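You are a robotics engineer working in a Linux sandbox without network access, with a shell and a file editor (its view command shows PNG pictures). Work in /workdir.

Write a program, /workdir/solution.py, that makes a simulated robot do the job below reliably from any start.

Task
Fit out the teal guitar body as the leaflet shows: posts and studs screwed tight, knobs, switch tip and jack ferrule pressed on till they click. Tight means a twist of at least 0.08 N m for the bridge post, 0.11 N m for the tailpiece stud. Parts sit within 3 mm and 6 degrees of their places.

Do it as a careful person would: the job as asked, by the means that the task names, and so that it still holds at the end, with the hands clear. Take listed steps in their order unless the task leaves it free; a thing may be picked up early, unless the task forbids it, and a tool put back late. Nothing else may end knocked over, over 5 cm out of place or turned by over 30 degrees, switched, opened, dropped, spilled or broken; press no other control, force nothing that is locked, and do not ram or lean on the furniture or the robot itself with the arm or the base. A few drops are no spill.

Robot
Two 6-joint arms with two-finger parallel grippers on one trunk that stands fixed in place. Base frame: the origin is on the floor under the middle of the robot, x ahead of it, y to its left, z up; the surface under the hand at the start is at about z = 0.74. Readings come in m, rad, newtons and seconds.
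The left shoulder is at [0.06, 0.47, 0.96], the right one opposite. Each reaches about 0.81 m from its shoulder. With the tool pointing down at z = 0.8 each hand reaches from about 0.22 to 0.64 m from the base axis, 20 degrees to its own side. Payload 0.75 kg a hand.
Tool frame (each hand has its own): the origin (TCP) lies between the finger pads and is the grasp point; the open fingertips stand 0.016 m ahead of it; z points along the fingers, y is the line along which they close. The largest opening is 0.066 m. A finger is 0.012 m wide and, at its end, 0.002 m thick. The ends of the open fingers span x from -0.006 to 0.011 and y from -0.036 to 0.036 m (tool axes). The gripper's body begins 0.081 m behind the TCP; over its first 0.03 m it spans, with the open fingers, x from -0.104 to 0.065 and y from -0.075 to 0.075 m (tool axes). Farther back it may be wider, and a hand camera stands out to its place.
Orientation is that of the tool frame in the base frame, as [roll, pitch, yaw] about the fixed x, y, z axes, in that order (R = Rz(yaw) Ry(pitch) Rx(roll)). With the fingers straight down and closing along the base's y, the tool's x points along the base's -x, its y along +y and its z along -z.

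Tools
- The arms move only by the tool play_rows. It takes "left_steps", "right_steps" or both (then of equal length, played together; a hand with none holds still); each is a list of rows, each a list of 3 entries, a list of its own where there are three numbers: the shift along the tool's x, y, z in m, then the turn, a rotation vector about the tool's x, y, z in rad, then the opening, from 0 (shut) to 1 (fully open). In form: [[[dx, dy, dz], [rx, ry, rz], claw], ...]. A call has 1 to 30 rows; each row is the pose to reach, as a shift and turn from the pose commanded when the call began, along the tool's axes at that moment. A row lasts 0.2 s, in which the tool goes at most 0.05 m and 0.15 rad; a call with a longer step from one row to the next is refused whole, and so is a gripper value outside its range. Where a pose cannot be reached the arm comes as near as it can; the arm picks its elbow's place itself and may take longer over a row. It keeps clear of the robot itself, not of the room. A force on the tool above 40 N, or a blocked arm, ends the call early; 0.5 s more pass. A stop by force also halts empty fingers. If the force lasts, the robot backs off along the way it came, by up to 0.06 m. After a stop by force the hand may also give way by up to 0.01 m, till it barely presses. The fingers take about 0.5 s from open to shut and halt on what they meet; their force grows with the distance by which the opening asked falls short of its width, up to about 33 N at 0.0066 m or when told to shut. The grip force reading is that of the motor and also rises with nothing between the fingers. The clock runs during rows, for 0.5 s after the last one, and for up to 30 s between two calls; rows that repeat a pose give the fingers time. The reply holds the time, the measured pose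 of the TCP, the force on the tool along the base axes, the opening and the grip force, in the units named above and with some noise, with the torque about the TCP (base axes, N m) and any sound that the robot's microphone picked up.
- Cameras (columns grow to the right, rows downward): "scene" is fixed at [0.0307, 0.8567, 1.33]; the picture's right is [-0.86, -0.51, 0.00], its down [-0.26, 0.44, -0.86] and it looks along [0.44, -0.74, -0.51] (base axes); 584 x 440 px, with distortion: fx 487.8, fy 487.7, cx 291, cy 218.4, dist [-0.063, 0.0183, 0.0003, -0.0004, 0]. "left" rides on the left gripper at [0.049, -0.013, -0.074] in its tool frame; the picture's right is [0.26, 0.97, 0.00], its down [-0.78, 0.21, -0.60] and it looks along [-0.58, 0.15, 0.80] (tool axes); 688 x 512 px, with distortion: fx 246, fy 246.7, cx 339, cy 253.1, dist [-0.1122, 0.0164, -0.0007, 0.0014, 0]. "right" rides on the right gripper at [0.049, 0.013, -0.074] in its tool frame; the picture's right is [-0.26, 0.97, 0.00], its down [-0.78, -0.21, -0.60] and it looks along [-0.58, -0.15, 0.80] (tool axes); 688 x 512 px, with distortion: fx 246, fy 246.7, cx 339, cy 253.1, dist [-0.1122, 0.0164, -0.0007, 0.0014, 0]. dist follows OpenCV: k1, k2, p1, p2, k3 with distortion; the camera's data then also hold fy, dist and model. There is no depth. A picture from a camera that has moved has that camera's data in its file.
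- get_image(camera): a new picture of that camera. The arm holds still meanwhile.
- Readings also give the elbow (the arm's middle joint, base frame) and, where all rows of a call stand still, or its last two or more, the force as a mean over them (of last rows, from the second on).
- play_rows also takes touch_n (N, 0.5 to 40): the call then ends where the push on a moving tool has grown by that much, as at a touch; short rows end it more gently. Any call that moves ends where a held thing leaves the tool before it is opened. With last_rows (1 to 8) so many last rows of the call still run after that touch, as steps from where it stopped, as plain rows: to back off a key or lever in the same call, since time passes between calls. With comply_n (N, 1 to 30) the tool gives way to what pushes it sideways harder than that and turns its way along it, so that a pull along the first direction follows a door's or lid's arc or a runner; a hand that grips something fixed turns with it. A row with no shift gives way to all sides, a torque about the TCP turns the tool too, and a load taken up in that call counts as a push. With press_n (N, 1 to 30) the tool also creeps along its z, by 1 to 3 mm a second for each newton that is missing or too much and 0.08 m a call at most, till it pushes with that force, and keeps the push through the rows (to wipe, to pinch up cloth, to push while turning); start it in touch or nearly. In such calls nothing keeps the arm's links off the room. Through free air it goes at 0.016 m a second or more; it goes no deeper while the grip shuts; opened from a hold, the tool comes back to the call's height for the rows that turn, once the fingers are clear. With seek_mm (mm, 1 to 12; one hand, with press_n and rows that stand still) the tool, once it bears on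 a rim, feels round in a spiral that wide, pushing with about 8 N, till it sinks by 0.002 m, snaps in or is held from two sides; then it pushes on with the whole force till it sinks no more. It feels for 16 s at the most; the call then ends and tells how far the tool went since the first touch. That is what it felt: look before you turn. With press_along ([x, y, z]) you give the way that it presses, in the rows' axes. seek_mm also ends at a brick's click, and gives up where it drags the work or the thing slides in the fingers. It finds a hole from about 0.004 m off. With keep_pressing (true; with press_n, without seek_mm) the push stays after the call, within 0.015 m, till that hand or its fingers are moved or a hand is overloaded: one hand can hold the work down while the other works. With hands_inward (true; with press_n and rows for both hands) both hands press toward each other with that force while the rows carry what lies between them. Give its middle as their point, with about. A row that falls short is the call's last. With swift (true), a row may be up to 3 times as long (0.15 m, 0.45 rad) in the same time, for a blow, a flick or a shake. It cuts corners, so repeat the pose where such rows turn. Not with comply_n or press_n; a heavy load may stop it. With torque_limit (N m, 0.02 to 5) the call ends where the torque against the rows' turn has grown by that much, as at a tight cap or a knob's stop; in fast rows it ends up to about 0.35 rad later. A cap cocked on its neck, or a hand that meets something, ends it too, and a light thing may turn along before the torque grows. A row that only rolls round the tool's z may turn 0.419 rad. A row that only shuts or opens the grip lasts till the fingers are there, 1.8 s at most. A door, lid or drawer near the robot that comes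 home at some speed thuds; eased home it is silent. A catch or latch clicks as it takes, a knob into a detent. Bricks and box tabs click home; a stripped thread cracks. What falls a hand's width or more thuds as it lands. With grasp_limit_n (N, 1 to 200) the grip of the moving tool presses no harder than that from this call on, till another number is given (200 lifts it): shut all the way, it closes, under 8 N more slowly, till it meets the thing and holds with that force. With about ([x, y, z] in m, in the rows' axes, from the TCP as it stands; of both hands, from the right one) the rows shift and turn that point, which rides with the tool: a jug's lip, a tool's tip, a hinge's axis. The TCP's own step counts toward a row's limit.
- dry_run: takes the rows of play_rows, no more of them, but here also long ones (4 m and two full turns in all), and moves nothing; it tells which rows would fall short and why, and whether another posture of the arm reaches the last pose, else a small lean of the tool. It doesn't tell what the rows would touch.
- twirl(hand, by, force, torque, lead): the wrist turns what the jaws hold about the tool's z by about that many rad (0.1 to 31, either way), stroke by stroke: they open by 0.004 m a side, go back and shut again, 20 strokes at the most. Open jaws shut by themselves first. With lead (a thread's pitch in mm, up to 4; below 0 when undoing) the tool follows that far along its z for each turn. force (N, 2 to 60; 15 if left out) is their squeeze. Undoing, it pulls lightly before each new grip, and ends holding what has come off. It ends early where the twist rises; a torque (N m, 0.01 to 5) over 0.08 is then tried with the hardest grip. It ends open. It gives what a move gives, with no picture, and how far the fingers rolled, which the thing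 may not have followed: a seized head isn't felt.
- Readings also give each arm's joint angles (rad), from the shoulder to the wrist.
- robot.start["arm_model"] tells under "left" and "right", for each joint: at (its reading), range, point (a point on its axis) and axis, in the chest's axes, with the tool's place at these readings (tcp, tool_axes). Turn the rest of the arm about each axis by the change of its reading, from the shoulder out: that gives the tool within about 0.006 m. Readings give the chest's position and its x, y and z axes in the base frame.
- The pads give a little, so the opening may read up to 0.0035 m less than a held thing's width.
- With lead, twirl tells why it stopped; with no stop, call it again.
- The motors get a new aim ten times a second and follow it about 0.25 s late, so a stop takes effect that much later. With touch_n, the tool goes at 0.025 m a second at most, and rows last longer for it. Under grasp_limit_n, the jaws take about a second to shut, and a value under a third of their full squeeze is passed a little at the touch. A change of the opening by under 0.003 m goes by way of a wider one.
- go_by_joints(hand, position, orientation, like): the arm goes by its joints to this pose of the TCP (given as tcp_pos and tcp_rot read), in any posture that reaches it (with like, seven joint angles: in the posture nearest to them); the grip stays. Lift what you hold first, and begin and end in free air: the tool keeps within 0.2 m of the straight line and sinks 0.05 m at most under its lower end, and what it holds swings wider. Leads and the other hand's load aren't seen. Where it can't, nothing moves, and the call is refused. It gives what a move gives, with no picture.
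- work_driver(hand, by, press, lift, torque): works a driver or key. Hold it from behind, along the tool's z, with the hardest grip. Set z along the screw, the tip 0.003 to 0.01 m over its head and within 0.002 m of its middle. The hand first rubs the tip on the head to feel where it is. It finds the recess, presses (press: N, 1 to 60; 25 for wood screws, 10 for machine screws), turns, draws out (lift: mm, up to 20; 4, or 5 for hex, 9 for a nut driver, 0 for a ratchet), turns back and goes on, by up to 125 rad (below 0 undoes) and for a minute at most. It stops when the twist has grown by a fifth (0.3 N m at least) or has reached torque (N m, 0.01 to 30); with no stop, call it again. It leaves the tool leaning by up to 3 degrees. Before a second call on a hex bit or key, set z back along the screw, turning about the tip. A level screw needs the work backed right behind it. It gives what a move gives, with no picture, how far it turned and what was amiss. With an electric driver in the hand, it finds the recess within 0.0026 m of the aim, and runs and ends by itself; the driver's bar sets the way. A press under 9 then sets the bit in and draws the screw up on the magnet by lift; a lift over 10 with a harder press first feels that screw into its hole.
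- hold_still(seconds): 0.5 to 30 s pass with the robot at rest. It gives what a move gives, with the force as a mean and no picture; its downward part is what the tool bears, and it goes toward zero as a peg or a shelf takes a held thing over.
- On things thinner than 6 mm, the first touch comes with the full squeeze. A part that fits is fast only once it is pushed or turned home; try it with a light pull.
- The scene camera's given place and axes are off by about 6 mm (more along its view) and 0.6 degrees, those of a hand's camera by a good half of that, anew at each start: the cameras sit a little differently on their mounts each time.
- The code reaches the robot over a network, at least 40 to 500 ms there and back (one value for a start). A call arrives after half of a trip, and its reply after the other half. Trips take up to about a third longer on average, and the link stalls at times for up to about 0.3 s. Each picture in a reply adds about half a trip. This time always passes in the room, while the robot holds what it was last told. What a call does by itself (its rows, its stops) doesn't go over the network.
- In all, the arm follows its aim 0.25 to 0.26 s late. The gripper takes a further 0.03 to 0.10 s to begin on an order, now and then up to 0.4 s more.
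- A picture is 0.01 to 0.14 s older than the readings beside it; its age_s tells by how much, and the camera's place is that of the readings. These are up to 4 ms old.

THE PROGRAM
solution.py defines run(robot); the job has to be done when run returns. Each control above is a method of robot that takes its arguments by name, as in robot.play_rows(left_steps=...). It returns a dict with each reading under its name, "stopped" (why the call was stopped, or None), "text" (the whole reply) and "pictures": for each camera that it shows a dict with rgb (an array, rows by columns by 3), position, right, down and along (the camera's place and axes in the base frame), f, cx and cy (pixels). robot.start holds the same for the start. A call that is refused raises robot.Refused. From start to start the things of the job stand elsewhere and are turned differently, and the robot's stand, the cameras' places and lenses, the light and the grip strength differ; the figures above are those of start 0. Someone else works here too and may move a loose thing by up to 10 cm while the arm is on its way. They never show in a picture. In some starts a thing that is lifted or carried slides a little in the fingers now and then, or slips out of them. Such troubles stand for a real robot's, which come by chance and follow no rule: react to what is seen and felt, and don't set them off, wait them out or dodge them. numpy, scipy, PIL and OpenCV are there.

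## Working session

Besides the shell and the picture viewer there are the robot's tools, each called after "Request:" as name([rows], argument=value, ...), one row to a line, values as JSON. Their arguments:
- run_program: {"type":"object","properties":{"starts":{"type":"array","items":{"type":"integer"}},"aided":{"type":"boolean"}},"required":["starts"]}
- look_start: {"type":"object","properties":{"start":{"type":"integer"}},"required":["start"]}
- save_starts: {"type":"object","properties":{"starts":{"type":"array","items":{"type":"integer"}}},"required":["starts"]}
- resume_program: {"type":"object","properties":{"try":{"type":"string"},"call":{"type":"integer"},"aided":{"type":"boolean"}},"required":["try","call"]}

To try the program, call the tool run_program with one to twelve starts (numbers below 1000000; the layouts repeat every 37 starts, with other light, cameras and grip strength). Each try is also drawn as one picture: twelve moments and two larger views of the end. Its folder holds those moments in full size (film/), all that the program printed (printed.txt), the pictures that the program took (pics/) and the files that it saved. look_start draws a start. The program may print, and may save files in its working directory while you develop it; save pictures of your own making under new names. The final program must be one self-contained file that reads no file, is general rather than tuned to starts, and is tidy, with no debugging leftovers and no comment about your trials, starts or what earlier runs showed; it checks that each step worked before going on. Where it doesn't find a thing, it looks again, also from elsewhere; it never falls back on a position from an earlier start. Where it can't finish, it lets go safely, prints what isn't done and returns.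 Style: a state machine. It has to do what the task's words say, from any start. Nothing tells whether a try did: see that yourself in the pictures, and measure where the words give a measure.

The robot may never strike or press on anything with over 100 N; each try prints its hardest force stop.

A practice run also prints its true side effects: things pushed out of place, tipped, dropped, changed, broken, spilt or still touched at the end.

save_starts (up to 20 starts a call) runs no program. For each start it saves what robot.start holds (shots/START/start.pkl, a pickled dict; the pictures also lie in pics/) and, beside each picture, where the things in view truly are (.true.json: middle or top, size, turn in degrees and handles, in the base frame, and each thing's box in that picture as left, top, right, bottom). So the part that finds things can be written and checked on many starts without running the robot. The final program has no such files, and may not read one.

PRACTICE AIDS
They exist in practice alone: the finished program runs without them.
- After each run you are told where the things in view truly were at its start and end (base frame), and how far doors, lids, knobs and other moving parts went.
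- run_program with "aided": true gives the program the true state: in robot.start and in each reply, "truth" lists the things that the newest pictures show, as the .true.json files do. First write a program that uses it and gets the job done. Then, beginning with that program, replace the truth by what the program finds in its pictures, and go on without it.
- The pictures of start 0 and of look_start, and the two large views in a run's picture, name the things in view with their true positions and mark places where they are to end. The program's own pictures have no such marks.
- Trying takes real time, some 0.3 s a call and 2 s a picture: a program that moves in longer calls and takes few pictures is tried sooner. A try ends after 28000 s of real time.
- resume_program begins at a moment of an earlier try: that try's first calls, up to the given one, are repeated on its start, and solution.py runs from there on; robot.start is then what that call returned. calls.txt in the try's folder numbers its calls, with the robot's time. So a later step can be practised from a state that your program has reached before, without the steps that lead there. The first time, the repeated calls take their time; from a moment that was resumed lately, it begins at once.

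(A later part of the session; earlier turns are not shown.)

View /workdir/runs/029_start24/film.png

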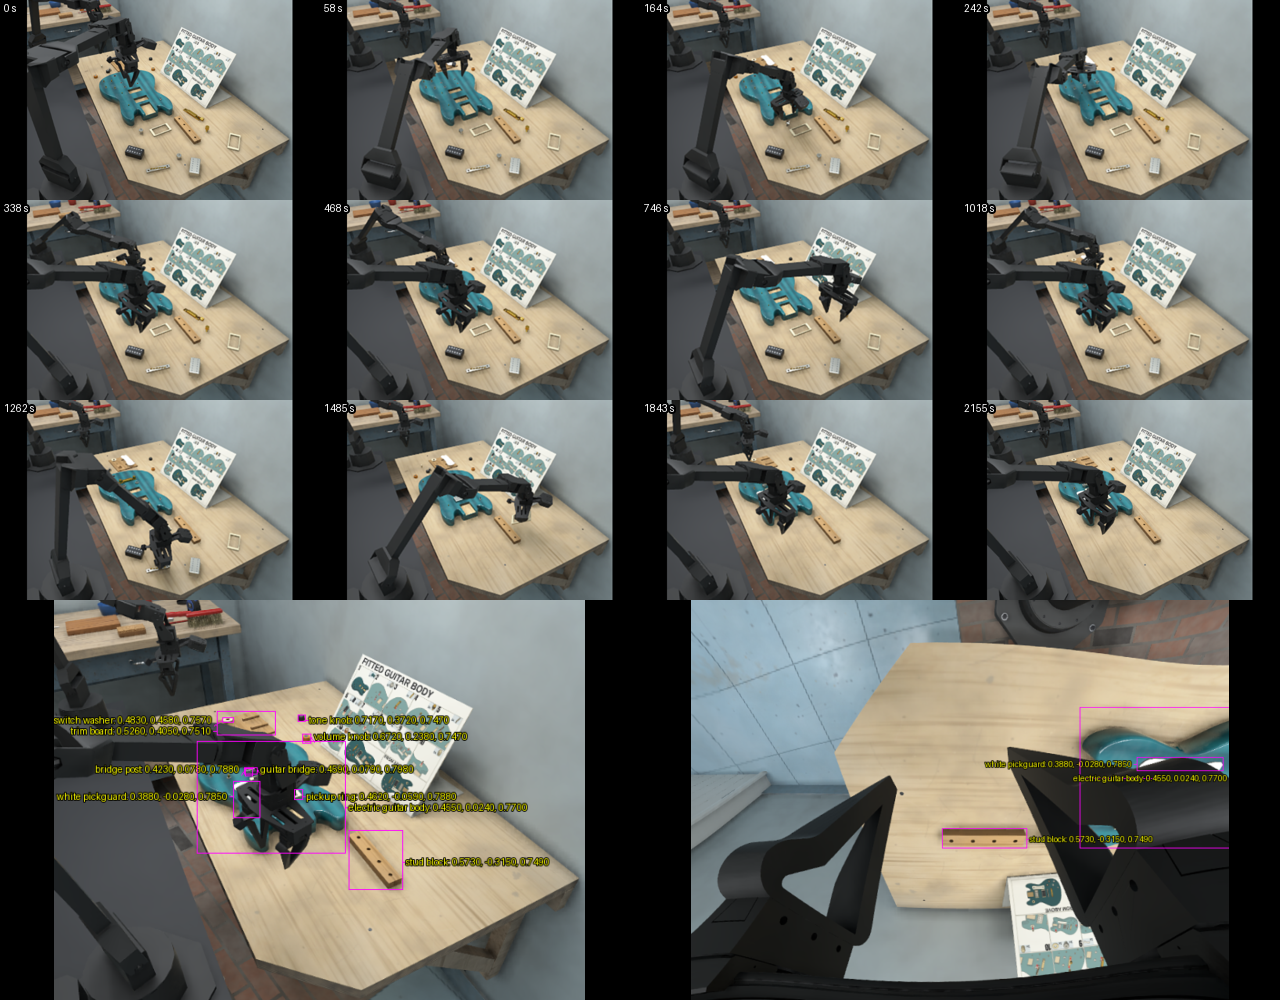

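```bash
cd /workdir; sed -n 1130,1640p solution.py
```

```text
        weight, friction = self.lags(goal)
        command = self.linkage.tool(goal + weight + friction * np.sign(goal - self.joints()))
        return self.jump(command) or self.slide(command) and self.jump(command)

    def grip(self, opening, **options):
        self.opening = float(np.clip(opening, 0, FULL_GAP))
        return self.play([self.command], **options)

    def roll(self, angle, axis, opening, pace, **options):
        """Sets the fingers and turns them about a line through the wrist; tells why it stopped early, if it did."""
        def turned(by):
            return twisted(np.eye(4), np.r_[0, 0, 0, by * axis], -self.linkage.HAND * UP)
        before, self.opening = self.joints()[5], opening
        turns = np.linspace(0, angle, min(30, int(abs(angle) / pace) + 2))
        rows = [[turned(by)[:3, 3].round(7).tolist(), (by * axis).tolist(), opening / FULL_GAP] for by in turns]
        stop = self.call("play_rows", **{f"{self.name}_steps": rows}, **options)["stopped"] or ""
        self.command = self.command @ turned(self.joints()[5] - before if stop else angle)
        if stop:
            self.jump(self.command if "torque" in stop else self.aim(self.pose, sinking=0))
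        return stop

    def travel(self, goal, relief, points, margin):
        """Goes up, across and down to a pose, so that the tool's points clear the relief by a margin."""
        start, shares = self.pose, np.linspace(0, 1, 81)
        first, last = self.linkage.joints(start), self.linkage.joints(goal)
        path = np.array([self.linkage.tool(first + share * (last - first)) for share in shares])
        path[:, :3, 3] = start[:3, 3] + shares[:, None] * (goal - start)[:3, 3]
        turn = max(norm(twist_between(a, b)[3:]) for a, b in zip(path, path[1:]))
        stride = int(np.clip(min(0.135 / (turn + 1e-6), 80 * 36 * MM / (norm((goal - start)[:3, 3]) + 1e-6)), 1, 80))
        path[:, 2, 3] += np.maximum(0, relief.overlap(points, path) + margin)
        path[-1, 2, 3] = max(path[-1, 2, 3], goal[2, 3] + 12 * MM)
        path[:, 2, 3] = maximum_filter1d(path[:, 2, 3], 4 * stride + 1)
        rising = [self.aim(pose, sinking=-1) for pose in (start, path[0], path[0]) if (path[0] - start)[2, 3] > 5 * MM]
        across = [self.aim(pose, sinking=0) for pose in path[::-stride][::-1]]
        sinking = [self.aim(shifted(goal, UP * height)) for height in np.array([60, 35, 18, 7, 0]) * MM
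                   if height <= path[-1, 2, 3] - goal[2, 3] + 1e-6]
        return self.slide(*rising, *across, self.aim(path[-1], sinking=-0.5), *sinking, step=45 * MM)


def camera_of(picture):
    left, _, right = np.linalg.svd(np.array([picture["right"], picture["down"], picture["along"]], float).T)
    return frame(picture["position"], left @ right)


# ---------------------------------------------------------------- room for the hands

class Relief:
    """The height of everything on the table, as a raster, and widened by several margins."""

    LOW, CELL, SIZE = np.array([0.0, -0.9]), 1.5 * MM, (700, 1200)
    MARGINS = {1: 30.0, 2: 1.5, 4: 0.4, 7: 0.15}    # cells, and the cost of coming that near

    def __init__(self):
        self.heights = np.full(self.SIZE, TABLE, np.float32)
        self.fill(rectangle((0.348, 1.32)), 0.846)      # the robot's own stand

    def cells(self, points):
        cells = ((points[..., :2] - self.LOW) / self.CELL).round().astype(np.int32)
        return np.clip(cells, 0, np.subtract(self.SIZE, 1))

    def fill(self, outline, height):
        cv2.fillPoly(self.heights, [np.ascontiguousarray(self.cells(outline)[:, ::-1], np.int32)], float(height))

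    def add(self, points):
        """Raises the area that the points span to the highest of them."""
        cells = self.cells(points)
        (top, left), (bottom, right) = cells.min(0), cells.max(0) + 1
        outline = cv2.convexHull(np.ascontiguousarray((cells - (top, left))[:, ::-1], np.int32))
        area = cv2.fillPoly(np.zeros((bottom - top, right - left), np.float32), [outline], float(points[:, 2].max()))
        self.heights[top:bottom, left:right] = np.maximum(self.heights[top:bottom, left:right], area)

    def buries(self, points):
        """The share of the points that lie under the surface."""
        cells = self.cells(points)
        return (self.heights[cells[..., 0], cells[..., 1]] > points[..., 2]).mean(-1)

    @cached_property
    def layers(self):
        discs = [cv2.getStructuringElement(cv2.MORPH_ELLIPSE, (2 * n + 1, 2 * n + 1)) for n in self.MARGINS]
        return np.dstack([cv2.dilate(self.heights, disc) for disc in discs])

    def depths(self, points, poses):
        """For each pose and margin, how deep the deepest of the points lies."""
        placed = points @ np.swapaxes(poses[:, :3, :3], 1, 2) + poses[:, None, :3, 3]
        cells = self.cells(placed)
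        return (self.layers[cells[..., 0], cells[..., 1]] - placed[..., 2:].astype(np.float32)).max(1)

    def overlap(self, points, poses):
        return self.depths(points, poses)[:, -1]

    def cost(self, points, poses):
        """The fingertips may just reach the floor; anything deeper counts."""
        depths = np.maximum(self.depths(points, poses) / MM - 2, 0)
        return np.minimum(depths, 1) @ list(self.MARGINS.values()) + 3 * depths[:, 0]


def way_out(tool):
    """The steepest way up that keeps a part midway between the fingers, for a unit of height."""
    closing = tool[:3, 1]
    return (UP - closing * closing[2]) / max(0.3, 1 - closing[2] ** 2)


def hand_points(opening):
    """Points on the lower side of a hand, in the tool's frame."""
    corners = np.array([[(4.9, 0, 16), (-4.9, 0, 16), (-4.9, 2, 16), (4.9, 2, 16)],
                        [(21, 4.5, -38), (-24.5, 5.3, -38), (-18, 26, -38), (21, 26, -38)]], float)
    corners = np.concatenate([corners, (corners + np.roll(corners, 1, 1)) / 2], 1)
    finger = np.concatenate([corners[0] + share * (corners[1] - corners[0]) for share in np.linspace(0, 1, 7) ** 1.5])
    finger = finger * MM + (FINGER_OFFSET, opening / 2, 0)
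    housing = [(x, y, -72) for x in (-108, -70, -35, 0, 35) for y in (-78, -40, 0, 40, 78) if x > -50 or abs(y) < 50]
    housing += [(68, y, -64) for y in (-35, 0, 35)]
    return np.r_[finger, finger * (1, -1, 1), np.array(housing) * MM]


# ---------------------------------------------------------------- what is known of the bench

@dataclass(eq=False)
class Part:
    kind: Kind
    pose: np.ndarray
    step: Step = None       # set once the part is in its seat
    fast: bool = False      # whether it is home there
    sure: bool = False      # whether its loose pose was made out from several sides

    @property
    def middle(self):
        return apply(self.pose, self.kind.middle)

    @property
    def top(self):
        return np.concatenate(self.solids())[:, 2].max()

    def solids(self):
        return list(self.kind.shape.solids(self.pose))


def tidied(kind, pose):
    """An almost upright pose made level; a lying round part turned so that its y is level."""
    if tilt_of(pose) < 0.1:
        return frame(apply(pose, kind.middle) - kind.middle, rot_z(yaw_of(pose)))
    if kind.period:
        return pose
    return frame(pose[:3, 3], rot_z(np.arctan2(pose[1, 2], pose[0, 2])) @ rot_y(tilt_of(pose)))


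class Bench:
    """The body, the parts and the fixtures, as the cameras have found them."""

    # The kinds that are laid out on each side. Those of a group look alike.
    SIDES = {"left": ([GUARD], [WASHER], [VOLUME_KNOB, TONE_KNOB, FERRULE], [TIP]),
             "right": ([RACK], [RING], [BRIDGE, TAILPIECE], [BLACK_PICKUP, SILVER_PICKUP], [POST, STUD])}
    WRONG_COLOUR = 0.15

    def __init__(self, robot):
        self.readings = dict(robot.start)
        self.calibration = Calibration(frame((0.47, 0.08, FACE), rot_z(-np.pi / 2)))
        self.arms = [Arm(robot, self.readings, self.calibration, name) for name in self.SIDES]
        self.parts, self.decoys = [], []
        self.fixtures = []      # convex clouds of points

    @property
    def body(self):
        return self.calibration.body()

    def missing(self, kind):
        return max(1, sum(step.kind is kind for step in LEAFLET)) - sum(part.kind is kind for part in self.parts)

    def floors(self, points):
        """The height of the table or of the body's face under some points."""
        return np.where(depth_in_body(apply(inverse(self.body), points)) > 0, FACE, TABLE)

    def reach(self, point):
        """The nearer arm, and a pose that points at a point as steeply as that arm can."""
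        arm = min(self.arms, key=lambda each: norm(point - each.linkage.shoulder))
        beyond = norm((point - arm.linkage.shoulder)[:2]) - 0.574
        return arm, arm.over(point, lean=0.85 * max(0, beyond) / (arm.linkage.HAND + FINGERTIP))

    def solids(self, but=None):
        return [solid for part in self.parts if part is not but for solid in part.solids()]

    def relief(self, but=None):
        relief = Relief()
        relief.fill(apply(self.body, BODY.rim * MM), FACE)
        for pocket in POCKETS:
            relief.fill(apply(self.body, np.c_[pocket, np.zeros(4)] * MM), FACE - POCKET_DEPTH * MM)
        for solid in [*BODY.solids(self.body), *self.fixtures, *self.solids(but)]:
            relief.add(solid)
        return relief

    def add_leaflet(self, shots):
        stand = find_leaflet(shots, self.body)
        self.fixtures.append(apply(stand, np.array(list(product((0, 150), (-214, 214), [3]))) * MM))
        for up in range(0, 300, 15):
            strip = [on_leaflet(*corner) - (5 * MM, 0, 0) for corner in product((-217, 217), (up, up + 15))]
            self.fixtures.append(apply(stand, np.array(strip)))

    def learn(self, arm, fit):
        """Improves the calibration by a fit of the body. All that was placed by means of the old one moves along."""
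        old, new = copy(self.calibration), self.calibration
        new.learn(arm, arm.read(), inverse(arm.pose) @ fit.pose, fit.information)

        def drift(point):
            if self.floors(point[None])[0] == FACE:
                return new.body() @ inverse(old.body())
            seer = self.arms[int(point[1] < 0)]
            tool = seer.over(np.array([min(point[0], 0.56), point[1], 0.9]))
            change = new.true_pose(seer, tool) @ inverse(old.true_pose(seer, tool))
            return twisted(np.eye(4), np.r_[(apply(change, point) - point)[:2], 0, 0, 0, yaw_of(change)], point)

        for part in self.parts + self.decoys:
            part.pose = drift(part.middle) @ part.pose
        self.fixtures = [apply(drift(solid.mean(0)), solid) for solid in self.fixtures]

    def find_body(self, arm):
        """Finds the body with an arm whose errors are not known yet."""
        fit = search_body(arm.look(), self.body, arm.pose[:3, 3])
        if fit.support > 0.7:
            self.learn(arm, fit)
        return fit.support > 0.7

    def look(self, arm, reaches=(4, 2.5, 1.5, 1.5)):
        """Takes a shot, and improves the calibration by what it shows of the body, which may have been nudged."""
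        shot, pivot = arm.look(), arm.pose[:3, 3]
        clear = shot.without([solid for solid in self.solids() if solid[:, 2].max() > FACE])
        prior = np.linalg.inv(25 * self.calibration.doubt(arm, arm.read()))
        fit = fit_shape([clear], BODY, self.body, prior, reaches, pivot)
        if fit.support < 0.65 and fit.length > 200:
            moved = search_shape([clear], BODY, self.body, looseness((5, 5, 0.3), (0.1, 0.1, 1.5)), 0.75, 20)
            if moved.support < 0.5:
                moved = search_body(clear, self.body, pivot)
            if moved.support > max(0.7, fit.support + 0.2) and moved.length > 200:
                self.calibration.loosen_body(5 * MM + apart(moved.pose, self.body))
                fit = fit_shape([clear], BODY, moved.pose, prior, reaches, pivot)
        if fit.support > 0.65 and fit.length > 200:
            self.learn(arm, fit)
            shot.camera = arm.pose @ arm.mount
        return shot

    def doubt(self, shots, kind, pose, relief):
        """What speaks against a part at a pose: a wrong colour, and something else in its room."""
        buried, misfit = relief.buries(apply(pose, kind.filling) + 2 * MM * UP), colour_misfit(shots, kind, pose)
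        return 2 * misfit + 50 * max(0, misfit - self.WRONG_COLOUR) + 2 * buried + 8 * buried ** 2

    def unexplained(self, shots, fixtures):
        """The shots without what is known already."""
        known = [*apply(self.body, np.array(BODY.walls)), *BODY.solids(self.body), *self.solids(), *fixtures]
        return [shot.without(known, 1) for shot in shots]

    def gather(self, shots, patch, kinds):
        """Adds the parts of some kinds that clearly stand where such parts are laid out."""
        relief, sightings = self.relief(), []
        rough, fine = looseness((3, 3, 1), (0.3, 0.3, 3)), looseness((1, 1, 0.3), (0.1, 0.1, 0.5))
        for kind in kinds:
            rest = self.unexplained(shots, self.fixtures if kind.shelf == TABLE else [])
            for guess in spot_upright(rest, patch, kind, kind.shelf) + spot_upright(shots, patch, kind, kind.shelf):
                pose = fit_shape(shots, kind.shape, guess, rough, (3, 2, 1.5)).pose
                fits = [fit_shape([shot], kind.shape, pose, fine, (3, 2, 1.5)) for shot in shots]
                support = sum(fit.support * fit.length for fit in fits) / max(80, sum(fit.length for fit in fits))
                merit = support / kind.support - self.doubt(shots, kind, pose, relief)
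                if merit > 0.68:
                    sightings.append((merit, Part(kind, tidied(kind, pose))))
        for _, part in sorted(sightings, key=lambda sighting: -sighting[0]):
            if self.missing(part.kind) and all(apart(part.pose, other.pose) > 15 * MM for other in self.parts):
                self.parts.append(part)

    def ruled_out(self, kind, pose):
        """Whether the fingers have shut on nothing at this very pose, or twice round about."""
        near = [(distance, decoy.pose[:3, 2] @ pose[:3, 2]) for decoy in self.decoys if decoy.kind is kind
                for distance in [norm(decoy.middle - apply(pose, kind.middle))] if distance < kind.radius]
        return len(near) > 1 or any(distance < 4 * MM and alike > 0.9 for distance, alike in near)

    def weigh(self, shots, kind, guesses, evidence):
        """The credible fits of a part that may lie anyhow, best first. None may live on the edges of known things."""
        relief, shape, rest, fits = self.relief(), kind.shape.evened(), self.unexplained(shots, self.fixtures), []
        for guess in guesses:
            fit = fit_shape(shots, shape, guess, looseness((4, 4, 6), 10), (8, 5, 3, 2, 1.5), apply(guess, kind.middle))
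            middle = apply(fit.pose, kind.middle)[None]
            perched = relief.buries(middle + UP * (self.floors(middle) + MM - middle[0, 2]))
            doubt = self.doubt(shots, kind, fit.pose, relief) + 0.2 * tilt_of(fit.pose) + 1.2 * perched
            if fit.support > 0.39 + 0.07 * doubt and fit.evidence > evidence + 2 * doubt:
                own = fit_shape(rest, shape, fit.pose, looseness(0.01, 0.01), (1.5,))
                borrowed = own.length > 0.2 * fit.length and own.support < 0.6 * fit.support
                if not borrowed and not self.ruled_out(kind, fit.pose):
                    fits.append((fit.evidence / (2 + doubt), fit))
        return [fit for _, fit in sorted(fits, key=lambda pair: -pair[0])]

    def suspects(self, shots, patch, kind):
        """Fits of a part that may lie anywhere, even on other things."""
        guesses, relief = [], self.relief()
        for some in (self.unexplained(shots, self.fixtures), shots):
            guesses += spot_fallen(some, kind, relief)[:70]
            guesses += [pose for floor in {TABLE, FACE, kind.shelf} for pose in spot_upright(some, patch, kind, floor)]
        return self.weigh(shots, kind, guesses, 2.8)

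    def confirm(self, shot, part):
        """Corrects a loose part's pose by a close shot; tells whether it is there."""
        kind, lying = part.kind, tilt_of(part.pose) > 0.1
        prior = looseness((3, 3, 1), 1.5 if lying else (0.3, 0.3, 2))
        shape = kind.shape.evened() if lying else kind.shape
        fit = search_shape([shot], shape, part.pose, prior, 0.85 * kind.support, 20, part.middle)
        there = (fit.support > 0.5 * kind.support if part.sure else
                 fit.support > 0.75 * kind.support and colour_misfit([shot], kind, fit.pose) < self.WRONG_COLOUR)
        if there:
            part.pose = tidied(kind, fit.pose)
        return there

    def examine(self, shots, part):
        """The fit of a part where it should sit, unless there is a clearly better one round about."""
        kind, others = part.kind, [solid for solid in self.solids(but=part) if solid[:, 2].max() > part.top + 3 * MM]
        shape = kind.shape.above((FACE - part.pose[2, 3]) / MM - 0.5)
        shots = [shot.without(others, 1) for shot in shots]
        seated = search_shape(shots, shape, part.pose, looseness((0.6, 0.6, 1), 0.7), kind.support, 4, part.middle)
        best = search_shape(shots, shape, part.pose, looseness((2.5, 2.5, 4), 6), kind.support, 25, part.middle)
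        return best if best.support > seated.support + 0.1 else seated

    def gauge(self, shots, step):
        """How many mm over its home a screw stands. Its bushing holds it upright, so only the height is left free."""
        kind, seat, fits = step.kind, self.body @ step.seat(), []
        for height in range(-2, 9, 2):
            shape, pose = kind.shape.above(step.entry - step.home - height - 0.5), shifted(seat, height * MM * UP)
            fits.append(fit_shape(shots, shape, pose, looseness((0.02, 0.02, 2), 0.02), (3, 2, 1.5, 1.5)))
        return (max(fits, key=lambda fit: fit.support).pose - seat)[2, 3] / MM


# ---------------------------------------------------------------- the way of a part to its seat

SPARE = 11 * MM     # by how much the fingers open beyond a part's width


@dataclass
class Grasp:
    tool: np.ndarray    # the tool's pose in the part's frame
    width: float
    cost: float
    seats: bool
    aside: float = 0.0  # how far the part lies off the middle of the open fingers


def grasp_on(kind, grip, pitch, roll=0.0, skew=0.0):
    """The tool leans about the line on which it closes by the pitch, and across it by the roll."""
    axes = rot_z(grip.heading + skew) @ rot_x(roll) @ rot_y(pitch) @ DOWN
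    along_pad = FINGER_OFFSET - (kind.height < 4 * MM) * np.clip(20 * axes[2, 0], -3, 3) * MM
    tool = frame((np.array(grip.point) + 3 * UP) * MM, axes) @ frame((-along_pad, 0, 3 * MM - FINGERTIP))
    half = (grip.width * MM + SPARE) / 2
    lowest = apply(tool, PAD_END + list(product((-4.9 * MM, 4.9 * MM), (-half, half), [0])))[:, 2].min()
    floor = min(grip.point[2], 3) if roll else grip.point[2]
    tool = shifted(tool, UP * (floor * MM - lowest))
    bite = kind.height - apply(tool, PAD_END)[2] - abs(np.sin(roll)) * grip.width * MM / 2
    cost = np.inf if roll and bite < 3 * MM else grip.cost + 1.5 * bool(roll or skew) + 12 * (roll ** 2 + skew ** 2)
    seats = grip.seats and not (roll or skew) and (abs(pitch) < 0.65 or bool(kind.waists))
    return Grasp(tool, grip.width * MM, cost, seats)


def grasps_on(kind):
    slants = np.radians([0, -11, 11, -22, 22] if kind.period == np.pi else [0])
    choices = product(kind.grips, np.radians(np.arange(-48, 49, 4)), slants, slants)
    return [grasp for grasp in (grasp_on(kind, *choice) for choice in choices) if grasp.cost < np.inf]


def rescue_grasps(kind):
    """Grasps from all sides, for a part that has fallen over or is hemmed in."""
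    middle = kind.middle[2] / MM
    # How many mm deep and aside the fingertips come down, their turn about the part's axis, and what that costs.
    ways = ((4, 0, 0, 1), (1.5, 0, 0, 4), (2.5, -4, 0, 5), (2.5, 4, 0, 5),
            (-1, 0, 0, 14), (-1, 0, -0.09, 15), (-1, 0, 0.09, 15))
    for grip, pitch, (depth, aside, turn, cost) in product(kind.grips, np.radians(np.arange(0, 360, 8)), ways):
        pinches = [(*waist, 0) for waist in kind.waists or [(middle, grip.width)]] + [(middle, 2 * middle, np.pi / 2)]
        for rank, (height, width, side) in enumerate(pinches):
            axes = rot_z(grip.heading + turn) @ rot_x(side) @ rot_y(pitch) @ DOWN
            tool = frame(np.array([*grip.point[:2], height]) * MM, axes) @ frame(depth * MM * UP - PAD_END)
            if (depth > 0 or not rank) and not kind.shape.holds(apply(tool, hand_points(width * MM)), -1.6).any():
                tool = tool @ frame((0, -aside * MM, 0))
                yield Grasp(tool, width * MM, cost + grip.cost + 3 * rank, False, aside * MM)


def release(kind, grasp):
    """The pose on a floor in which a part is let go: as upright as the hand allows, unless it would topple back."""
    tool, width = grasp.tool, grasp.width
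    if lean_of(tool) < np.pi / 4:
        return np.eye(4)
    axis, corners = np.cross(UP, tool[:3, 2] + 1e-6), kind.shape.corners
    angles = lean_of(tool) + np.radians(np.arange(-45, 46, 3))
    turns = Rotation.from_rotvec(np.outer(angles, axis / norm(axis))).as_matrix()
    energies = -((corners - kind.filling.mean(0)) @ turns[:, 2].T).min(0)
    axes = turns[np.argmax(np.diff(energies, append=1) > 0)]
    lowest = (np.r_[corners, apply(tool, hand_points(width + SPARE))] @ axes[2]).min()
    return frame(-axes @ kind.middle * (1, 1, 0) - lowest * UP, axes)


HEADINGS = np.radians(np.arange(0, 360, 15))


@dataclass
class Place:
    """A pose of a part, the cost of setting it down there, and for each heading the further cost if it topples."""
    pose: np.ndarray
    cost: float = 0.0
    toppling: tuple = (0,) * len(HEADINGS)


class Route:
    """The places where a part can be set down and taken anew, each with the cost of going on from there."""

    REGRASP, HOPELESS = 4.0, 25.0
    # Where to set a part down, on which floor, how many spots to try, and the costs of standing or laying it there.
    STAGES = [((0.37, 0), FACE, 3, 0, 30), ((0.37, 0), TABLE, 2, 3, 30),
              ((0.46, 0.36), TABLE, 2, 1, 5), ((0.46, -0.33), TABLE, 2, 1, 5)]

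    def __init__(self, bench, part, step):
        self.bench, self.kind, self.relief = bench, part.kind, bench.relief(but=part)
        self.start, self.seat = Place(part.pose), Place(bench.body @ step.seat())
        self.stages, self.grasps = list(self.find_stages(part)), grasps_on(part.kind)
        seating = [grasp for grasp in self.grasps if grasp.seats]
        at_seat = self.costs(self.seat, seating)
        at_stages = np.array([self.costs(stage, seating) for stage in self.stages])
        retaking = at_stages + [grasp.cost for grasp in seating] + self.REGRASP
        self.onward = np.full(len(self.stages), np.inf)
        for _ in range(3):
            remainder = np.minimum(at_seat, (at_stages + self.onward[:, None, None]).min(0))
            self.onward = (retaking + remainder).min((1, 2)) + [stage.cost for stage in self.stages]
        if tilt_of(part.pose) > 0.1 or self.costs(self.start, self.grasps).min() > self.HOPELESS:
            self.grasps += rescue_grasps(part.kind)

    def find_stages(self, part):
        """Free level places: in the middle, where both hands reach, and roomy ones at the sides."""
        body, kind = self.bench.body, self.kind
        spots = np.array(list(product(body[0, 3] + np.arange(-0.17, 0.1, 0.008), np.arange(-0.46, 0.46, 0.008), [0])))
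        spots[:, 2] = self.bench.floors(spots)
        rough = self.bench.relief(but=part)
        for hollow in BODY.hollows:
            rough.add(apply(body, hollow) + 2 * MM * UP)
        yaws = np.arange(0, kind.period or 0.1, np.pi / 6)
        for yaw, (anchor, floor, count, standing, laying) in product(yaws, self.STAGES):
            poses = np.array([frame(spot, rot_z(yaw)) for spot in spots[spots[:, 2] == floor]])
            poses = poses[rough.depths(kind.cloud * (1, 1, 0), poses)[:, 2] < 0.7 * MM]
            crowding = sum(rough.overlap(around(kind.radius + room, 24), poses) > MM for room in (0, 0.012, 0.024))
            distances = norm((poses[:, :2, 3] - anchor) * (0.6, 1), axis=1)
            near = poses[np.argsort(distances + 0.1 * abs(anchor[1]) * crowding)]
            for _ in range(count if kind.period else 2 * count):
                yield from (Place(pose, standing, laying + self.righting(pose)) for pose in near[:1])
                near = near[norm(near[:, :2, 3] - near[:1, :2, 3], axis=1) > 30 * MM]

    def righting(self, pose):
        """For each heading, the cost of getting at the top end of a part that has toppled about that way."""
        tool = frame(8 * MM * UP, rot_y(np.pi / 4) @ rot_x(np.pi)) @ frame(-PAD_END)
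        tools = np.array([frame(pose[:3, 3], rot_z(heading)) for heading in HEADINGS]) @ tool
        costs = np.min([arm.strain(tools) for arm in self.bench.arms], 0) + self.relief.cost(hand_points(0.03), tools)
        return gaussian_filter1d(np.minimum(costs, self.HOPELESS), 1.5, mode="wrap")

    def ease(self, arm, place, poses, tools, opening):
        """The cost of holding the part at each of an array of poses in the frame of a place."""
        poses = place.pose @ poses
        tools, headings = poses @ tools, np.arctan2(poses[..., 1, 2], poses[..., 0, 2])
        costs = arm.strain(tools) + 6 * lean_of(tools) ** 2 + 40 * tools[..., 2, 1] ** 2 * (not self.kind.period)
        costs += np.interp(headings, HEADINGS, place.toppling, period=2 * np.pi) * (poses[..., 2, 2] < np.cos(0.15))
        fine = (costs < np.inf) & (lean_of(tools) < 0.95)
        if fine.any():
            costs[fine] += self.relief.cost(hand_points(opening), tools[fine])
        return np.where(fine, costs, np.inf)

    def costs(self, place, grasps, releases=None):
        """For each arm and grasp, the cost of holding the part at a place, or in its pose of release there."""
        poses = self.kind.turns[:, None] @ np.array(releases or [np.eye(4)] * len(grasps))
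        tools, widths = np.array([grasp.tool for grasp in grasps]), np.array([grasp.width for grasp in grasps])
        costs = np.zeros((2, len(grasps)))
        for (n, arm), width in product(enumerate(self.bench.arms), set(widths)):
            these = widths == width
            costs[n, these] = self.ease(arm, place, poses[:, these], tools[these], width + SPARE).min(0)
        return costs

    def ways_on(self, grasps):
        """For the seat and each stage, for each arm and each grasp, the cost of the whole way by that place."""
        releases = [release(self.kind, grasp) for grasp in grasps]
        tilts = np.array([tilt_of(pose) for pose in releases])
        return np.array([self.costs(self.seat, grasps) + [0 if grasp.seats else np.inf for grasp in grasps]]
                        + [self.costs(stage, grasps, releases) + onward + 12 * tilts
                           for stage, onward in zip(self.stages, self.onward)])

    def easiest(self, arm, place, grasp, pose=np.eye(4)):
        """The easiest to hold among the part's equal poses in the frame of a place."""
        poses = self.kind.turns @ pose
        return poses[self.ease(arm, place, poses, grasp.tool, grasp.width + SPARE).argmin()]

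    def first_grasp(self, fumbles):
        """The arm and the grasp to begin with, unlike the tool poses that have failed, and the cost of the way."""
        taking = self.costs(self.start, self.grasps) + [grasp.cost for grasp in self.grasps]
        tools = self.start.pose @ self.kind.turns[:, None] @ np.array([grasp.tool for grasp in self.grasps])
        for fumble in fumbles:
            taking += 8 * np.maximum(0, 1 - norm((tools - fumble) * (2, 2, 2, 70), axis=(2, 3))).max(0)
        order = np.argsort(taking.min(0))
        handy = [n for rank, n in enumerate(order) if rank < 120 or self.grasps[n].seats]
        costs = taking[:, handy] + self.ways_on([self.grasps[n] for n in handy]).min(0)
        side, best = np.unravel_index(costs.argmin(), costs.shape)
        arm, grasp = self.bench.arms[side], self.grasps[handy[best]]
        return arm, replace(grasp, tool=self.easiest(arm, self.start, grasp) @ grasp.tool), costs.min()

    def destination(self, arm, hold, seats):
        """The best place to which to bring the part as it is held, and its pose in the frame of that place."""
        grasp = Grasp(inverse(hold), arm.gap, 0, seats)
        best = self.ways_on([grasp])[:, self.bench.arms.index(arm), 0]
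        if seats and best[0] <= best.min() + 1:
            return self.seat, self.easiest(arm, self.seat, grasp)
        stage = self.stages[best[1:].argmin()]
        return stage, self.easiest(arm, stage, grasp, release(self.kind, grasp))


# ---------------------------------------------------------------- a part in the hand

class Load:
    """A part and the hand that holds it, or is about to, on the way down to a target.
```

```bash
cd /workdir; sed -n 1640,2116p solution.py
```

```text
    The target is a pose of the part in the body's frame, the hold its pose in the tool's frame.
    Heights are those of the part's base over the target, in mm.
    """

    def __init__(self, bench, arm, part, hold):
        self.bench, self.arm, self.part, self.hold = bench, arm, part, hold
        self.target, self.way = np.eye(4), UP
        self.offset, self.anchor, self.gap = np.zeros(6), np.zeros(3), 0.0

    def lost(self):
        self.part.pose = self.arm.pose @ self.hold
        return self.arm.gap < max(1.5 * MM, min(self.gap - 6 * MM, 0.6 * self.gap))

    def goal(self, height):
        return shifted(self.bench.body @ self.target @ inverse(self.hold), self.way * height * MM)

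    def error(self):
        """The twist from the target to the part's base, with the level shift taken from the way down."""
        twist = -self.arm.miss(self.goal(0), self.hold[:3, 3])
        twist[:2] -= self.way[:2] * twist[2]
        return twist

    def height(self):
        return self.error()[2] / MM

    def off_centre(self):
        """How far the part's ends lie beside their places, in mm."""
        error, kind = self.error(), self.part.kind
        return (norm(error[:2]) + abs(error[5]) * kind.radius * 0.8 * bool(kind.period)) / MM

    def overhang(self):
        """How many mm the fingertips reach below the part's base."""
        return -apply(inverse(self.hold), hand_points(self.arm.gap))[:, 2].min() / MM

    def sway(self, tool):
        """The lean that leaves the wrist over its anchor. The big joints stick, so the wrist does the fine work."""
        shift = self.anchor - self.arm.linkage.wrist(tool)
        return np.cross(UP, shift - self.way * shift[2]) / 0.22

    def head_for(self, target):
        self.target, self.offset = target, np.zeros(6)
        self.anchor = self.arm.linkage.wrist(self.goal(0))

    def hover(self, height, relief, points, margin):
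        self.head_for(self.target)
        return self.arm.travel(self.goal(height), relief, points, margin)

    def command(self, height, push=0.0, aside=0.0):
        base = apply(self.goal(height), self.hold[:3, 3])
        twist = self.offset + aside
        twist[3:5] = self.sway(twisted(self.goal(height), twist, base))[:2]
        return self.arm.aim(twisted(self.goal(height), twist, base), push)

    def sink(self, height, push=0.0):
        return self.arm.slide(self.command(height, push), step=4 * MM)

    def line_up(self, *heights):
        for height in heights:
            self.sink(height)
            self.offset -= (self.error() - np.eye(6)[2] * height * MM) * (0.7, 0.7, 0.5, 0, 0, 0.7)
            self.offset = np.clip(self.offset, -0.008, 0.008)

    def settle(self, height, level, low, high):
        """Comes to rest within so many mm beside, below and above a height, or as near as it can."""
        for slack in np.arange(1, 2, 0.1):
            if self.height() < height - low * slack:
                self.arm.rise(9 * MM, 6 * MM)
            self.line_up(*(height + above for above in (9, 4) if self.height() > height + above + 2))
            self.line_up(height + (high - low) / 2 + 0.3)
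            bearing = self.arm.reading("contact_force")[2]
            highest = high * slack + 1.5 * (bearing > 7)
            if self.off_centre() < level * slack and -low * slack < self.height() - height < highest:
                return True
            if bearing > 16:
                self.offset[2] = 0
                self.sink(self.height() + 0.5)
                break
        return False

    def stir(self, top, bottom, radius, push):
        """Bears down while the aim goes round a small circle, beginning on the shoulder's side."""
        x, y, _ = -self.arm.linkage.wrist(self.arm.pose)
        kind, count = self.part.kind, max(6, int(4 * radius))
        circle = np.zeros((count + 1, 6))
        circle[:-1, :3] = around(radius * MM, count) @ rot_z(np.arctan2(y, x) - 2).T
        circle[:-1, 5] = bool(kind.period) * 0.3 * radius * MM / kind.radius * np.sin(np.arange(count) * np.pi / 2)
        heights = np.maximum(top + (bottom - top) * np.arange(1, count + 2) / 5, bottom)
        self.arm.slide(*(self.command(height, push, aside) for height, aside in zip(heights, circle)))

    def feel_in(self, top, bottom):
        """Feels for the seat in growing circles; tells whether the part has sunk to the bottom height."""
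        for n, radius in enumerate((1.1, 1.9, 2.7, 3.5)):
            self.stir(bottom if n else top, bottom - 0.5, radius, min(1 + n, 3))
            if self.height() < bottom:
                return True
            self.offset -= 0.4 * self.error() * (1, 1, 0, 0, 0, 1)
        return False

    def work_down(self, bottom, slack):
        """Lets a part that has found its seat slide down; tells whether it has come near the bottom."""
        stalls = 0
        while not self.arm.clicked and self.height() > bottom + (slack if stalls else 0.5) and stalls < 3:
            before = self.height()
            self.stir(before, max(before - 5, bottom - 0.3), 1.1 + 0.9 * stalls, 2.5 + stalls)
            stalls += self.height() > before - 0.7
            self.offset -= 0.4 * self.error() * (1, 1, 0, 0, 0, 1)
        return self.arm.clicked or self.height() < bottom + slack and self.off_centre() < 3

    def inspect(self):
        """Looks how the part lies in the fingers; tells whether it was seen there."""
        arm, kind = self.arm, self.part.kind
        self.part.pose = arm.pose @ self.hold
        shot = self.bench.look(arm)
        tool, pinch = arm.pose, apply(arm.pose, PAD_END)
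        firm = looseness((1.5, 0.3, 0.15), (0.2, 0.2, 1.5), tool[:3, :3])
        fit = fit_shape([shot], kind.shape, tool @ self.hold, firm, pivot=pinch)
        slipped = search_shape([shot], kind.shape, fit.pose, looseness((2.5, 0.5, 2.5), (0.7, 7, 2), tool[:3, :3]),
                               0.85 * kind.support, 40, pinch)
        change = twist_between(fit.pose, slipped.pose)
        if slipped.support > fit.support + 0.05 and (norm(change[:3]) > 3 * MM or norm(change[3:]) > 0.04):
            fit = slipped
        if fit.support > 0.55 * kind.support:
            self.hold, self.part.pose = inverse(tool) @ fit.pose, fit.pose
        return fit.support > 0.55 * kind.support

    def let_go(self, bearing=0.0):
        arm, kind = self.arm, self.part.kind
        self.part.pose = tidied(kind, arm.pose @ self.hold)
        arm.slide(arm.aim(arm.pose, sinking=bearing))
        arm.grip(max(arm.gap, 0 if kind.period else 2 * kind.radius - MM) + SPARE)
        arm.rise(30 * MM, 8 * MM, way_out(arm.pose))


class Screw(Load):
    """A screw that stands in its bushing, and the hand that turns it by rolling its wrist."""

    BRISK, STEADY, SLOW = 0.41, 0.1, 0.025      # rad in a row

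    def __init__(self, bench, part):
        self.thread, self.home, seat = part.step.thread, part.step.home, bench.body @ part.step.seat()
        self.level, self.opening = (part.pose - bench.body)[2, 3] / MM, self.thread.grip.width * MM + 8 * MM
        self.angle_left = 2 * np.pi * (self.level - self.home) / self.thread.pitch
        self.stalls = self.balks = 0    # how often in a row it has stopped a hard stroke, and a light one at once
        pinch = apply(seat, np.array(self.thread.grip.point) * MM)
        arm, tool = bench.reach(pinch)
        tool = tool @ frame(-FINGERTIP * UP)
        rolls = np.arange(-2.7, 2.71, 0.05)
        tools = np.array([tool @ spun(roll) for roll in rolls - arm.joints(tool)[5]])
        points, relief = hand_points(self.opening), bench.relief(but=part)
        dips = pinch[2] - (tools[:, 2, :3] @ points.T + tools[:, 2, 3:]).min(1)
        fine = (abs(tools[:, 2, 1]) < 0.125) & (relief.cost(points, tools) < Route.HOPELESS)
        runs = np.flatnonzero(np.diff(np.r_[0, fine, 0])).reshape(-1, 2)
        first, last = max(runs, key=np.ptp, default=(40, 68))
        super().__init__(bench, arm, part, inverse(tools[first]) @ seat)
        self.target, self.on_axis = part.step.seat(0), self.hold
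        self.span, self.dip = rolls[last - 1] - rolls[first], dips[first:last].max() / MM

    def centre(self):
        """Puts the open fingers round the screw, with the arm's weight off them."""
        room = min(self.level - self.home, 4) / 2
        height = self.level - room
        for slack in (1, 1.3, 1.6, 2):
            if self.off_centre() < 1.5 * slack and -slack - room < self.height() - height < 1.6 * slack + room:
                return
            self.settle(height, 1.0, 0.6 + room, 1.4 + room)
            self.sink(height, -3)

    def stroke(self, angle, pace, squeeze, torque):
        """Turns the screw by an angle, or till it resists with the torque; tells whether it did.

        Only a plain roll can be brisk, but its axis runs near the edge of the pads, which would walk off
        a tight screw. A slow stroke therefore turns about the line from the wrist to the middle of the pads.
        """
        arm, brisk = self.arm, pace == self.BRISK
        slant = 0 if brisk else FINGER_OFFSET / (arm.linkage.HAND + FINGERTIP)
        self.hold, axis = twisted(self.on_axis, np.eye(6)[4] * slant, -arm.linkage.HAND * UP), rot_y(slant) @ UP
        self.centre()
        start = arm.joints()[5]
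        stop = arm.roll(min(angle, self.span), axis, 0, pace, grasp_limit_n=squeeze, torque_limit=torque)
        resisted, turned, self.gap = "torque" in stop, arm.joints()[5] - start, arm.gap
        if not self.gripped():
            return False
        self.angle_left -= turned
        self.level = self.home + max(0, self.angle_left) / (2 * np.pi) * self.thread.pitch
        self.part.pose = self.bench.body @ self.part.step.seat(self.level)
        if self.height() - self.dip < self.home - 1.5:
            arm.grip(self.opening, grasp_limit_n=200)
            arm.rise(6 * MM, 6 * MM)
        arm.roll(-turned, axis, self.opening, max(pace, 0.145), grasp_limit_n=200)
        if pace == self.SLOW:
            self.stalls += resisted
        elif resisted and turned < 0.55 and self.angle_left < 1.5 or self.overdue():
            self.balks += 1
        else:
            self.stalls = self.balks = 0
        return resisted

    def gripped(self):
        return abs(self.gap / MM - self.thread.grip.width) < 5

    def near_home(self):
        return self.angle_left < 4.5

    def overdue(self):
        """Whether the fingers have turned so far beyond the thread's end that they can only be slipping."""
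        return self.angle_left < -9

    def tight(self):
        """A hard stroke between two that balk has slipped, and a hard grip slips only at more than the due twist."""
        return 3 * self.stalls + 2 * self.balks > 5


# ---------------------------------------------------------------- the job

class State(Enum):
    SURVEY = auto()
    NEXT_STEP = auto()
    SEARCH = auto()
    SCRUTINISE = auto()
    PLAN = auto()
    APPROACH = auto()
    TAKE = auto()
    CARRY = auto()
    SET_DOWN = auto()
    INSERT = auto()
    PRESS = auto()
    PUSH_HOME = auto()
    REACH_SCREW = auto()
    RUN_DOWN = auto()
    TIGHTEN = auto()
    VERIFY = auto()
    WITHDRAW = auto()
    END = auto()


class Job:
    """The state machine. Each state is the method of its name, which returns the next state."""

    MOST_GRASPS, MOST_INSERTIONS, MOST_FASTENINGS = 16, 4, 9
    AREAS = np.array(list(product((0.32, 0.46, 0.6), (-0.47, -0.24, 0, 0.26, 0.52))))

    def __init__(self, robot):
        self.robot, self.bench = robot, Bench(robot)
        self.arm = self.bench.arms[1]
        self.step = self.part = self.route = self.grasp = self.load = None
        self.areas, self.suspects, self.fumbles = [], [], []
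        self.grasps, self.insertions, self.fastenings = Counter(), 0, 0

    def run(self, state=State.SURVEY):
        while state is not State.END:
            try:
                state = getattr(self, state.name.lower())()
            except self.robot.Refused as refusal:
                print(f"The robot refused a move: {refusal}")
                state = State.END if state is State.WITHDRAW else State.WITHDRAW
        for step in self.steps_left():
            print(f"Not done: the {step.kind.name}.")

    def steps_left(self):
        return [step for step in LEAFLET if not any(part.step is step and part.fast for part in self.bench.parts)]

    def park(self, arm):
        if arm.pose[2, 3] < FACE + 70 * MM:
            arm.rise(FACE + 90 * MM - arm.pose[2, 3], 40 * MM)
        arm.swing(arm.over((0.32, 0.38 * arm.side, 0.94)))

    def use(self, arm):
        if self.arm is not arm:
            self.park(self.arm)
        self.arm = arm

    def view(self, point, yaw=None, lean=0.0, **options):
        self.arm.swing(self.arm.over(point, yaw, lean))
        self.arm.call("hold_still", seconds=0.5)
        return self.bench.look(self.arm, **options)

    def view_of(self, spot, height, yaw=None):
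        """A shot from over a spot and clear of everything, with the hand leaning as far as the reach demands."""
        arm, point = self.arm, spot + height * UP
        lean = np.clip((norm((point - arm.linkage.shoulder)[:2]) - 0.56) / arm.linkage.HAND, 0, 0.7)
        overlap = self.bench.relief().overlap(hand_points(arm.opening), arm.over(point, yaw, lean)[None])[0]
        point = point + UP * max(0, overlap + 15 * MM)
        arm.rise(max(0, min(point[2], FACE + 90 * MM) - arm.pose[2, 3]), 30 * MM)
        return self.view(point, yaw, lean)

    def calibrate(self, arm):
        """Finds the hand's camera and the arm's errors; returns the shots of the body."""
        side = arm.side
        for x, y in ((0.5, 0.4), (0.42, 0.25), (0.56, 0.5)):
            arm.swing(arm.over((x, y * side, 0.92)))
            if arm.find_mount():
                break
        for x, y in ((0.36, 0.11), (0.4, 0.06), (0.36, 0.2)):
            arm.swing(arm.over((x, 0.03 + y * side, 0.98)))
            if self.bench.find_body(arm):
                y = np.clip((self.bench.body[1, 3] - 0.05) * side + 0.08, 0.05, 0.3) * side
                return [self.view(point, yaw * side, reaches=(9, 6, 4, 3, 2, 1.5))
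                        for point, yaw in (((0.44, y, 0.93), -1.5), ((0.42, y, 0.9), 0.6))]
        return []

    def survey(self):
        """Each arm in turn finds the body, and then the parts on its side."""
        bench, overview = self.bench, []
        for arm in bench.arms:
            self.use(arm)
            body_shots = self.calibrate(arm)
            if not body_shots:
                print("The guitar body was not found.")
                return State.WITHDRAW
            shots = [self.view((x, 0.36 * arm.side, 0.94), lean=lean)
                     for x, lean in ((0.32, 0), (0.44, 0), (0.56, 0), (0.65, 0.35))]
            overview += body_shots + shots[2:]
            shots = [shot.without([apply(bench.body, BODY.rim * MM)], 1) for shot in shots + body_shots]
            patch = Patch((0.22, min(0, 0.66 * arm.side)), (0.82, max(0.05, 0.72 * arm.side)))
            for kinds in bench.SIDES[arm.name]:
                bench.gather(shots, patch, kinds)
                if GUARD in kinds and not bench.missing(GUARD):
                    bench.fixtures += TRAY.solids(bench.parts[-1].pose)
        bench.add_leaflet(overview)
        return State.NEXT_STEP

    def next_step(self):
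        """Takes the steps in their order. Both screws of a pair are put in before either is turned."""
        steps = self.steps_left()
        if not steps:
            return State.WITHDRAW
        seated = {part.step: part for part in self.bench.parts}
        self.step = min((step for step in steps if step.kind is steps[0].kind), key=lambda step: step in seated)
        self.part, self.fastenings = seated.get(self.step), 0
        if not self.part:
            return State.PLAN
        return State.REACH_SCREW if self.step.thread else self.miss_part()

    def search_from(self, spot):
        self.areas = [spot, *sorted(self.AREAS, key=lambda area: norm(area - spot))]
        return State.SEARCH

    def miss_part(self):
        """Forgets a part that is not, or may not be, as it was."""
        self.bench.parts.remove(self.part)
        return self.search_from(self.part.middle[:2])

    def note_mishap(self):
        """The tailpiece lies loose till its studs are in, so it has to be checked again after a mishap with one."""
        for part in self.bench.parts:
            if part.kind is TAILPIECE and self.step.kind is STUD:
                part.fast = False

    def get_over(self, spot):
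        """Opens and lifts the hand, and changes to the other one if the spot is on its side."""
        self.arm.opening = FULL_GAP
        self.arm.rise(max(0, FACE + 90 * MM - self.arm.pose[2, 3]), 30 * MM)
        if spot[1] * self.arm.side < -0.03:
            self.use(self.bench.arms[int(spot[1] < 0)])
            self.arm.grip(FULL_GAP)

    def search(self):
        """Looks for the step's part in the next area, and after the last one where it has been ruled out."""
        if not self.areas and self.bench.decoys:
            spot, self.bench.decoys = self.bench.decoys[-1].middle[:2], []
            return self.search_from(spot)
        if not self.areas:
            print(f"No {self.step.kind.name} was found.")
            return State.WITHDRAW
        spot = self.areas.pop(0)
        self.get_over(spot)
        shots = [self.view_of((np.clip(spot[0], 0.3, 0.6) + dx, spot[1] + dy, TABLE), 0.18)
                 for dx, dy in ((-0.01, -0.05), (-0.02, 0.05), (0.07, 0.05), (0.08, -0.05))]
        self.suspects = self.bench.suspects(shots, Patch(spot - 0.18, spot + 0.18), self.step.kind)
        return State.SCRUTINISE if self.suspects else State.SEARCH

    def scrutinise(self):
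        """Looks at the likeliest suspect from close by and from three sides, to tell which way up it lies."""
        bench, kind = self.bench, self.step.kind
        part = Part(kind, tidied(kind, self.suspects[0].pose), sure=True)
        near = [norm(apply(fit.pose, kind.middle) - part.middle) < kind.radius + 10 * MM for fit in self.suspects]
        guesses = [fit.pose for fit, close in zip(self.suspects, near) if close][:25]
        guesses += [part.pose @ twisted(np.eye(4), np.eye(6)[4] * turn, kind.middle) for turn in HEADINGS[::2]]
        self.suspects = [fit for fit, close in zip(self.suspects, near) if not close][:10]
        bench.parts.append(part)
        self.get_over(part.middle)
        shots = [self.view_of(part.middle, height, yaw) for height, yaw in ((0.11, None), (0.06, -1.3), (0.06, 1.3))]
        bench.parts.remove(part)
        fits = bench.weigh(shots, kind, guesses, 3.6)
        if not fits:
            return State.SCRUTINISE if self.suspects else State.SEARCH
        bench.parts.append(replace(part, pose=tidied(kind, fits[0].pose)))
        return State.PLAN

    def plan(self):
        """Chooses a part for the step, the arm and the grasp."""
        if self.steps_left()[0].kind is not self.step.kind:
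            return State.NEXT_STEP
        loose = [part for part in self.bench.parts if part.kind is self.step.kind and not part.step]
        if not loose:
            left = any(self.step.kind in kinds for kinds in Bench.SIDES["left"])
            return self.search_from(np.array([0.46, 0.4 if left else -0.35]))
        self.part = min(loose, key=lambda part: apart(part.pose, self.bench.body @ self.step.seat()))
        if self.part.sure and self.step.standing(inverse(self.bench.body) @ self.part.pose) < self.step.leeway:
            self.part.sure = False
            return State.VERIFY
        self.route = Route(self.bench, self.part, self.step)
        arm, self.grasp, cost = self.route.first_grasp(self.fumbles)
        self.grasps[self.step] += 1
        if self.grasps[self.step] > self.MOST_GRASPS or cost == np.inf:
            print(f"The {self.step.kind.name} could not be brought to its place.")
            return State.WITHDRAW
        self.load = Load(self.bench, arm, self.part, inverse(self.grasp.tool))
        self.use(arm)
        return State.APPROACH

    def approach(self):
        """Brings the open hand over the part and looks whether it is still there."""
        self.arm.opening = min(FULL_GAP, self.grasp.width + 24 * MM)
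        self.hover_over_part()
        return State.TAKE if self.bench.confirm(self.bench.look(self.arm), self.part) else self.miss_part()

    def hover_over_part(self):
        load, part = self.load, self.part
        load.target = inverse(self.bench.body) @ part.pose
        load.way = way_out(load.goal(0))
        clearance = part.top - apply(load.goal(0), hand_points(self.arm.opening))[:, 2].min()
        load.hover(clearance / MM + 16, self.bench.relief(), hand_points(self.arm.opening), 22 * MM)

    def take(self):
        arm, load, part, width = self.arm, self.load, self.part, self.grasp.width
        arm.opening = min(FULL_GAP, width + SPARE)
        load.target = inverse(self.bench.body) @ part.pose
        if norm(load.sway(load.goal(0))) > 0.012:
            self.hover_over_part()
        settled = load.settle(0, 1.0, 1.3, 1.1)
        planned, load.hold = load.hold, inverse(arm.pose) @ part.pose
        arm.grip(0, grasp_limit_n=part.kind.squeeze)
        load.gap, self.insertions = arm.gap, 0
        if abs(arm.gap + MM - width) > (3 if self.grasp.seats else 8) * MM or arm.gap < 3 * MM:
            self.fumbles.append(part.pose @ inverse(planned))
            if part.sure and arm.gap < 3 * MM and self.grasps[self.step] > (3 if settled else 4):
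                self.bench.decoys.append(copy(part))
            arm.grip(width + SPARE)
            arm.rise(40 * MM, way=load.way)
            return self.miss_part()
        load.way, part.sure = UP, False
        load.hold[1, 3] -= apply(load.hold @ inverse(planned), PAD_END)[1] + self.grasp.aside
        if part.kind is TAILPIECE and any(other.kind is STUD and other.step for other in self.bench.parts):
            load.head_for(min(self.step.seat(0) @ part.kind.turns, key=lambda seat: norm(seat - load.target)))
            return State.INSERT     # it hangs on one stud, and is slid back rather than lifted
        return State.CARRY

    def carry(self):
        """Brings the part over its seat or a place to set it down, and looks at it there."""
        arm, load, route, step = self.arm, self.load, self.route, self.step
        for _ in range(3):
            start = arm.pose
            place, pose = route.destination(arm, load.hold, self.grasp.seats and self.insertions < self.MOST_INSERTIONS)
            seating = place is route.seat
            load.target = (step.seat(0) if seating else inverse(self.bench.body) @ place.pose) @ pose
            points = apply(load.hold, step.kind.cloud)
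            clear = route.relief.depths(points, load.goal(0)[None])[0, 0] / MM + 7
            points, margin = np.r_[points, hand_points(arm.gap)], 14 * MM + 0.3 * step.kind.radius
            arrived = load.hover(max(clear, 9 + seating * step.entry), route.relief, points, margin)
            back = (start - arm.pose)[:3, 3]
            if load.lost():
                self.note_mishap()
                self.part.pose = shifted(self.part.pose, back * min(1, 0.08 / (norm(back) + MM)))
                return self.miss_part()
            if not arrived and norm(back[:2]) < 30 * MM:    # it is caught where it was taken
                arm.slide(arm.aim(shifted(arm.pose, back * UP)), step=5 * MM)
                load.let_go()
                return self.miss_part()
            load.inspect()
            if norm(load.sway(load.goal(0))) < 0.015 and load.off_centre() < 6:
                break
        return State.INSERT if seating else State.SET_DOWN

    def set_down(self):
        """Sets the part down for a new grip. One that can't be held upright is left to topple."""
```

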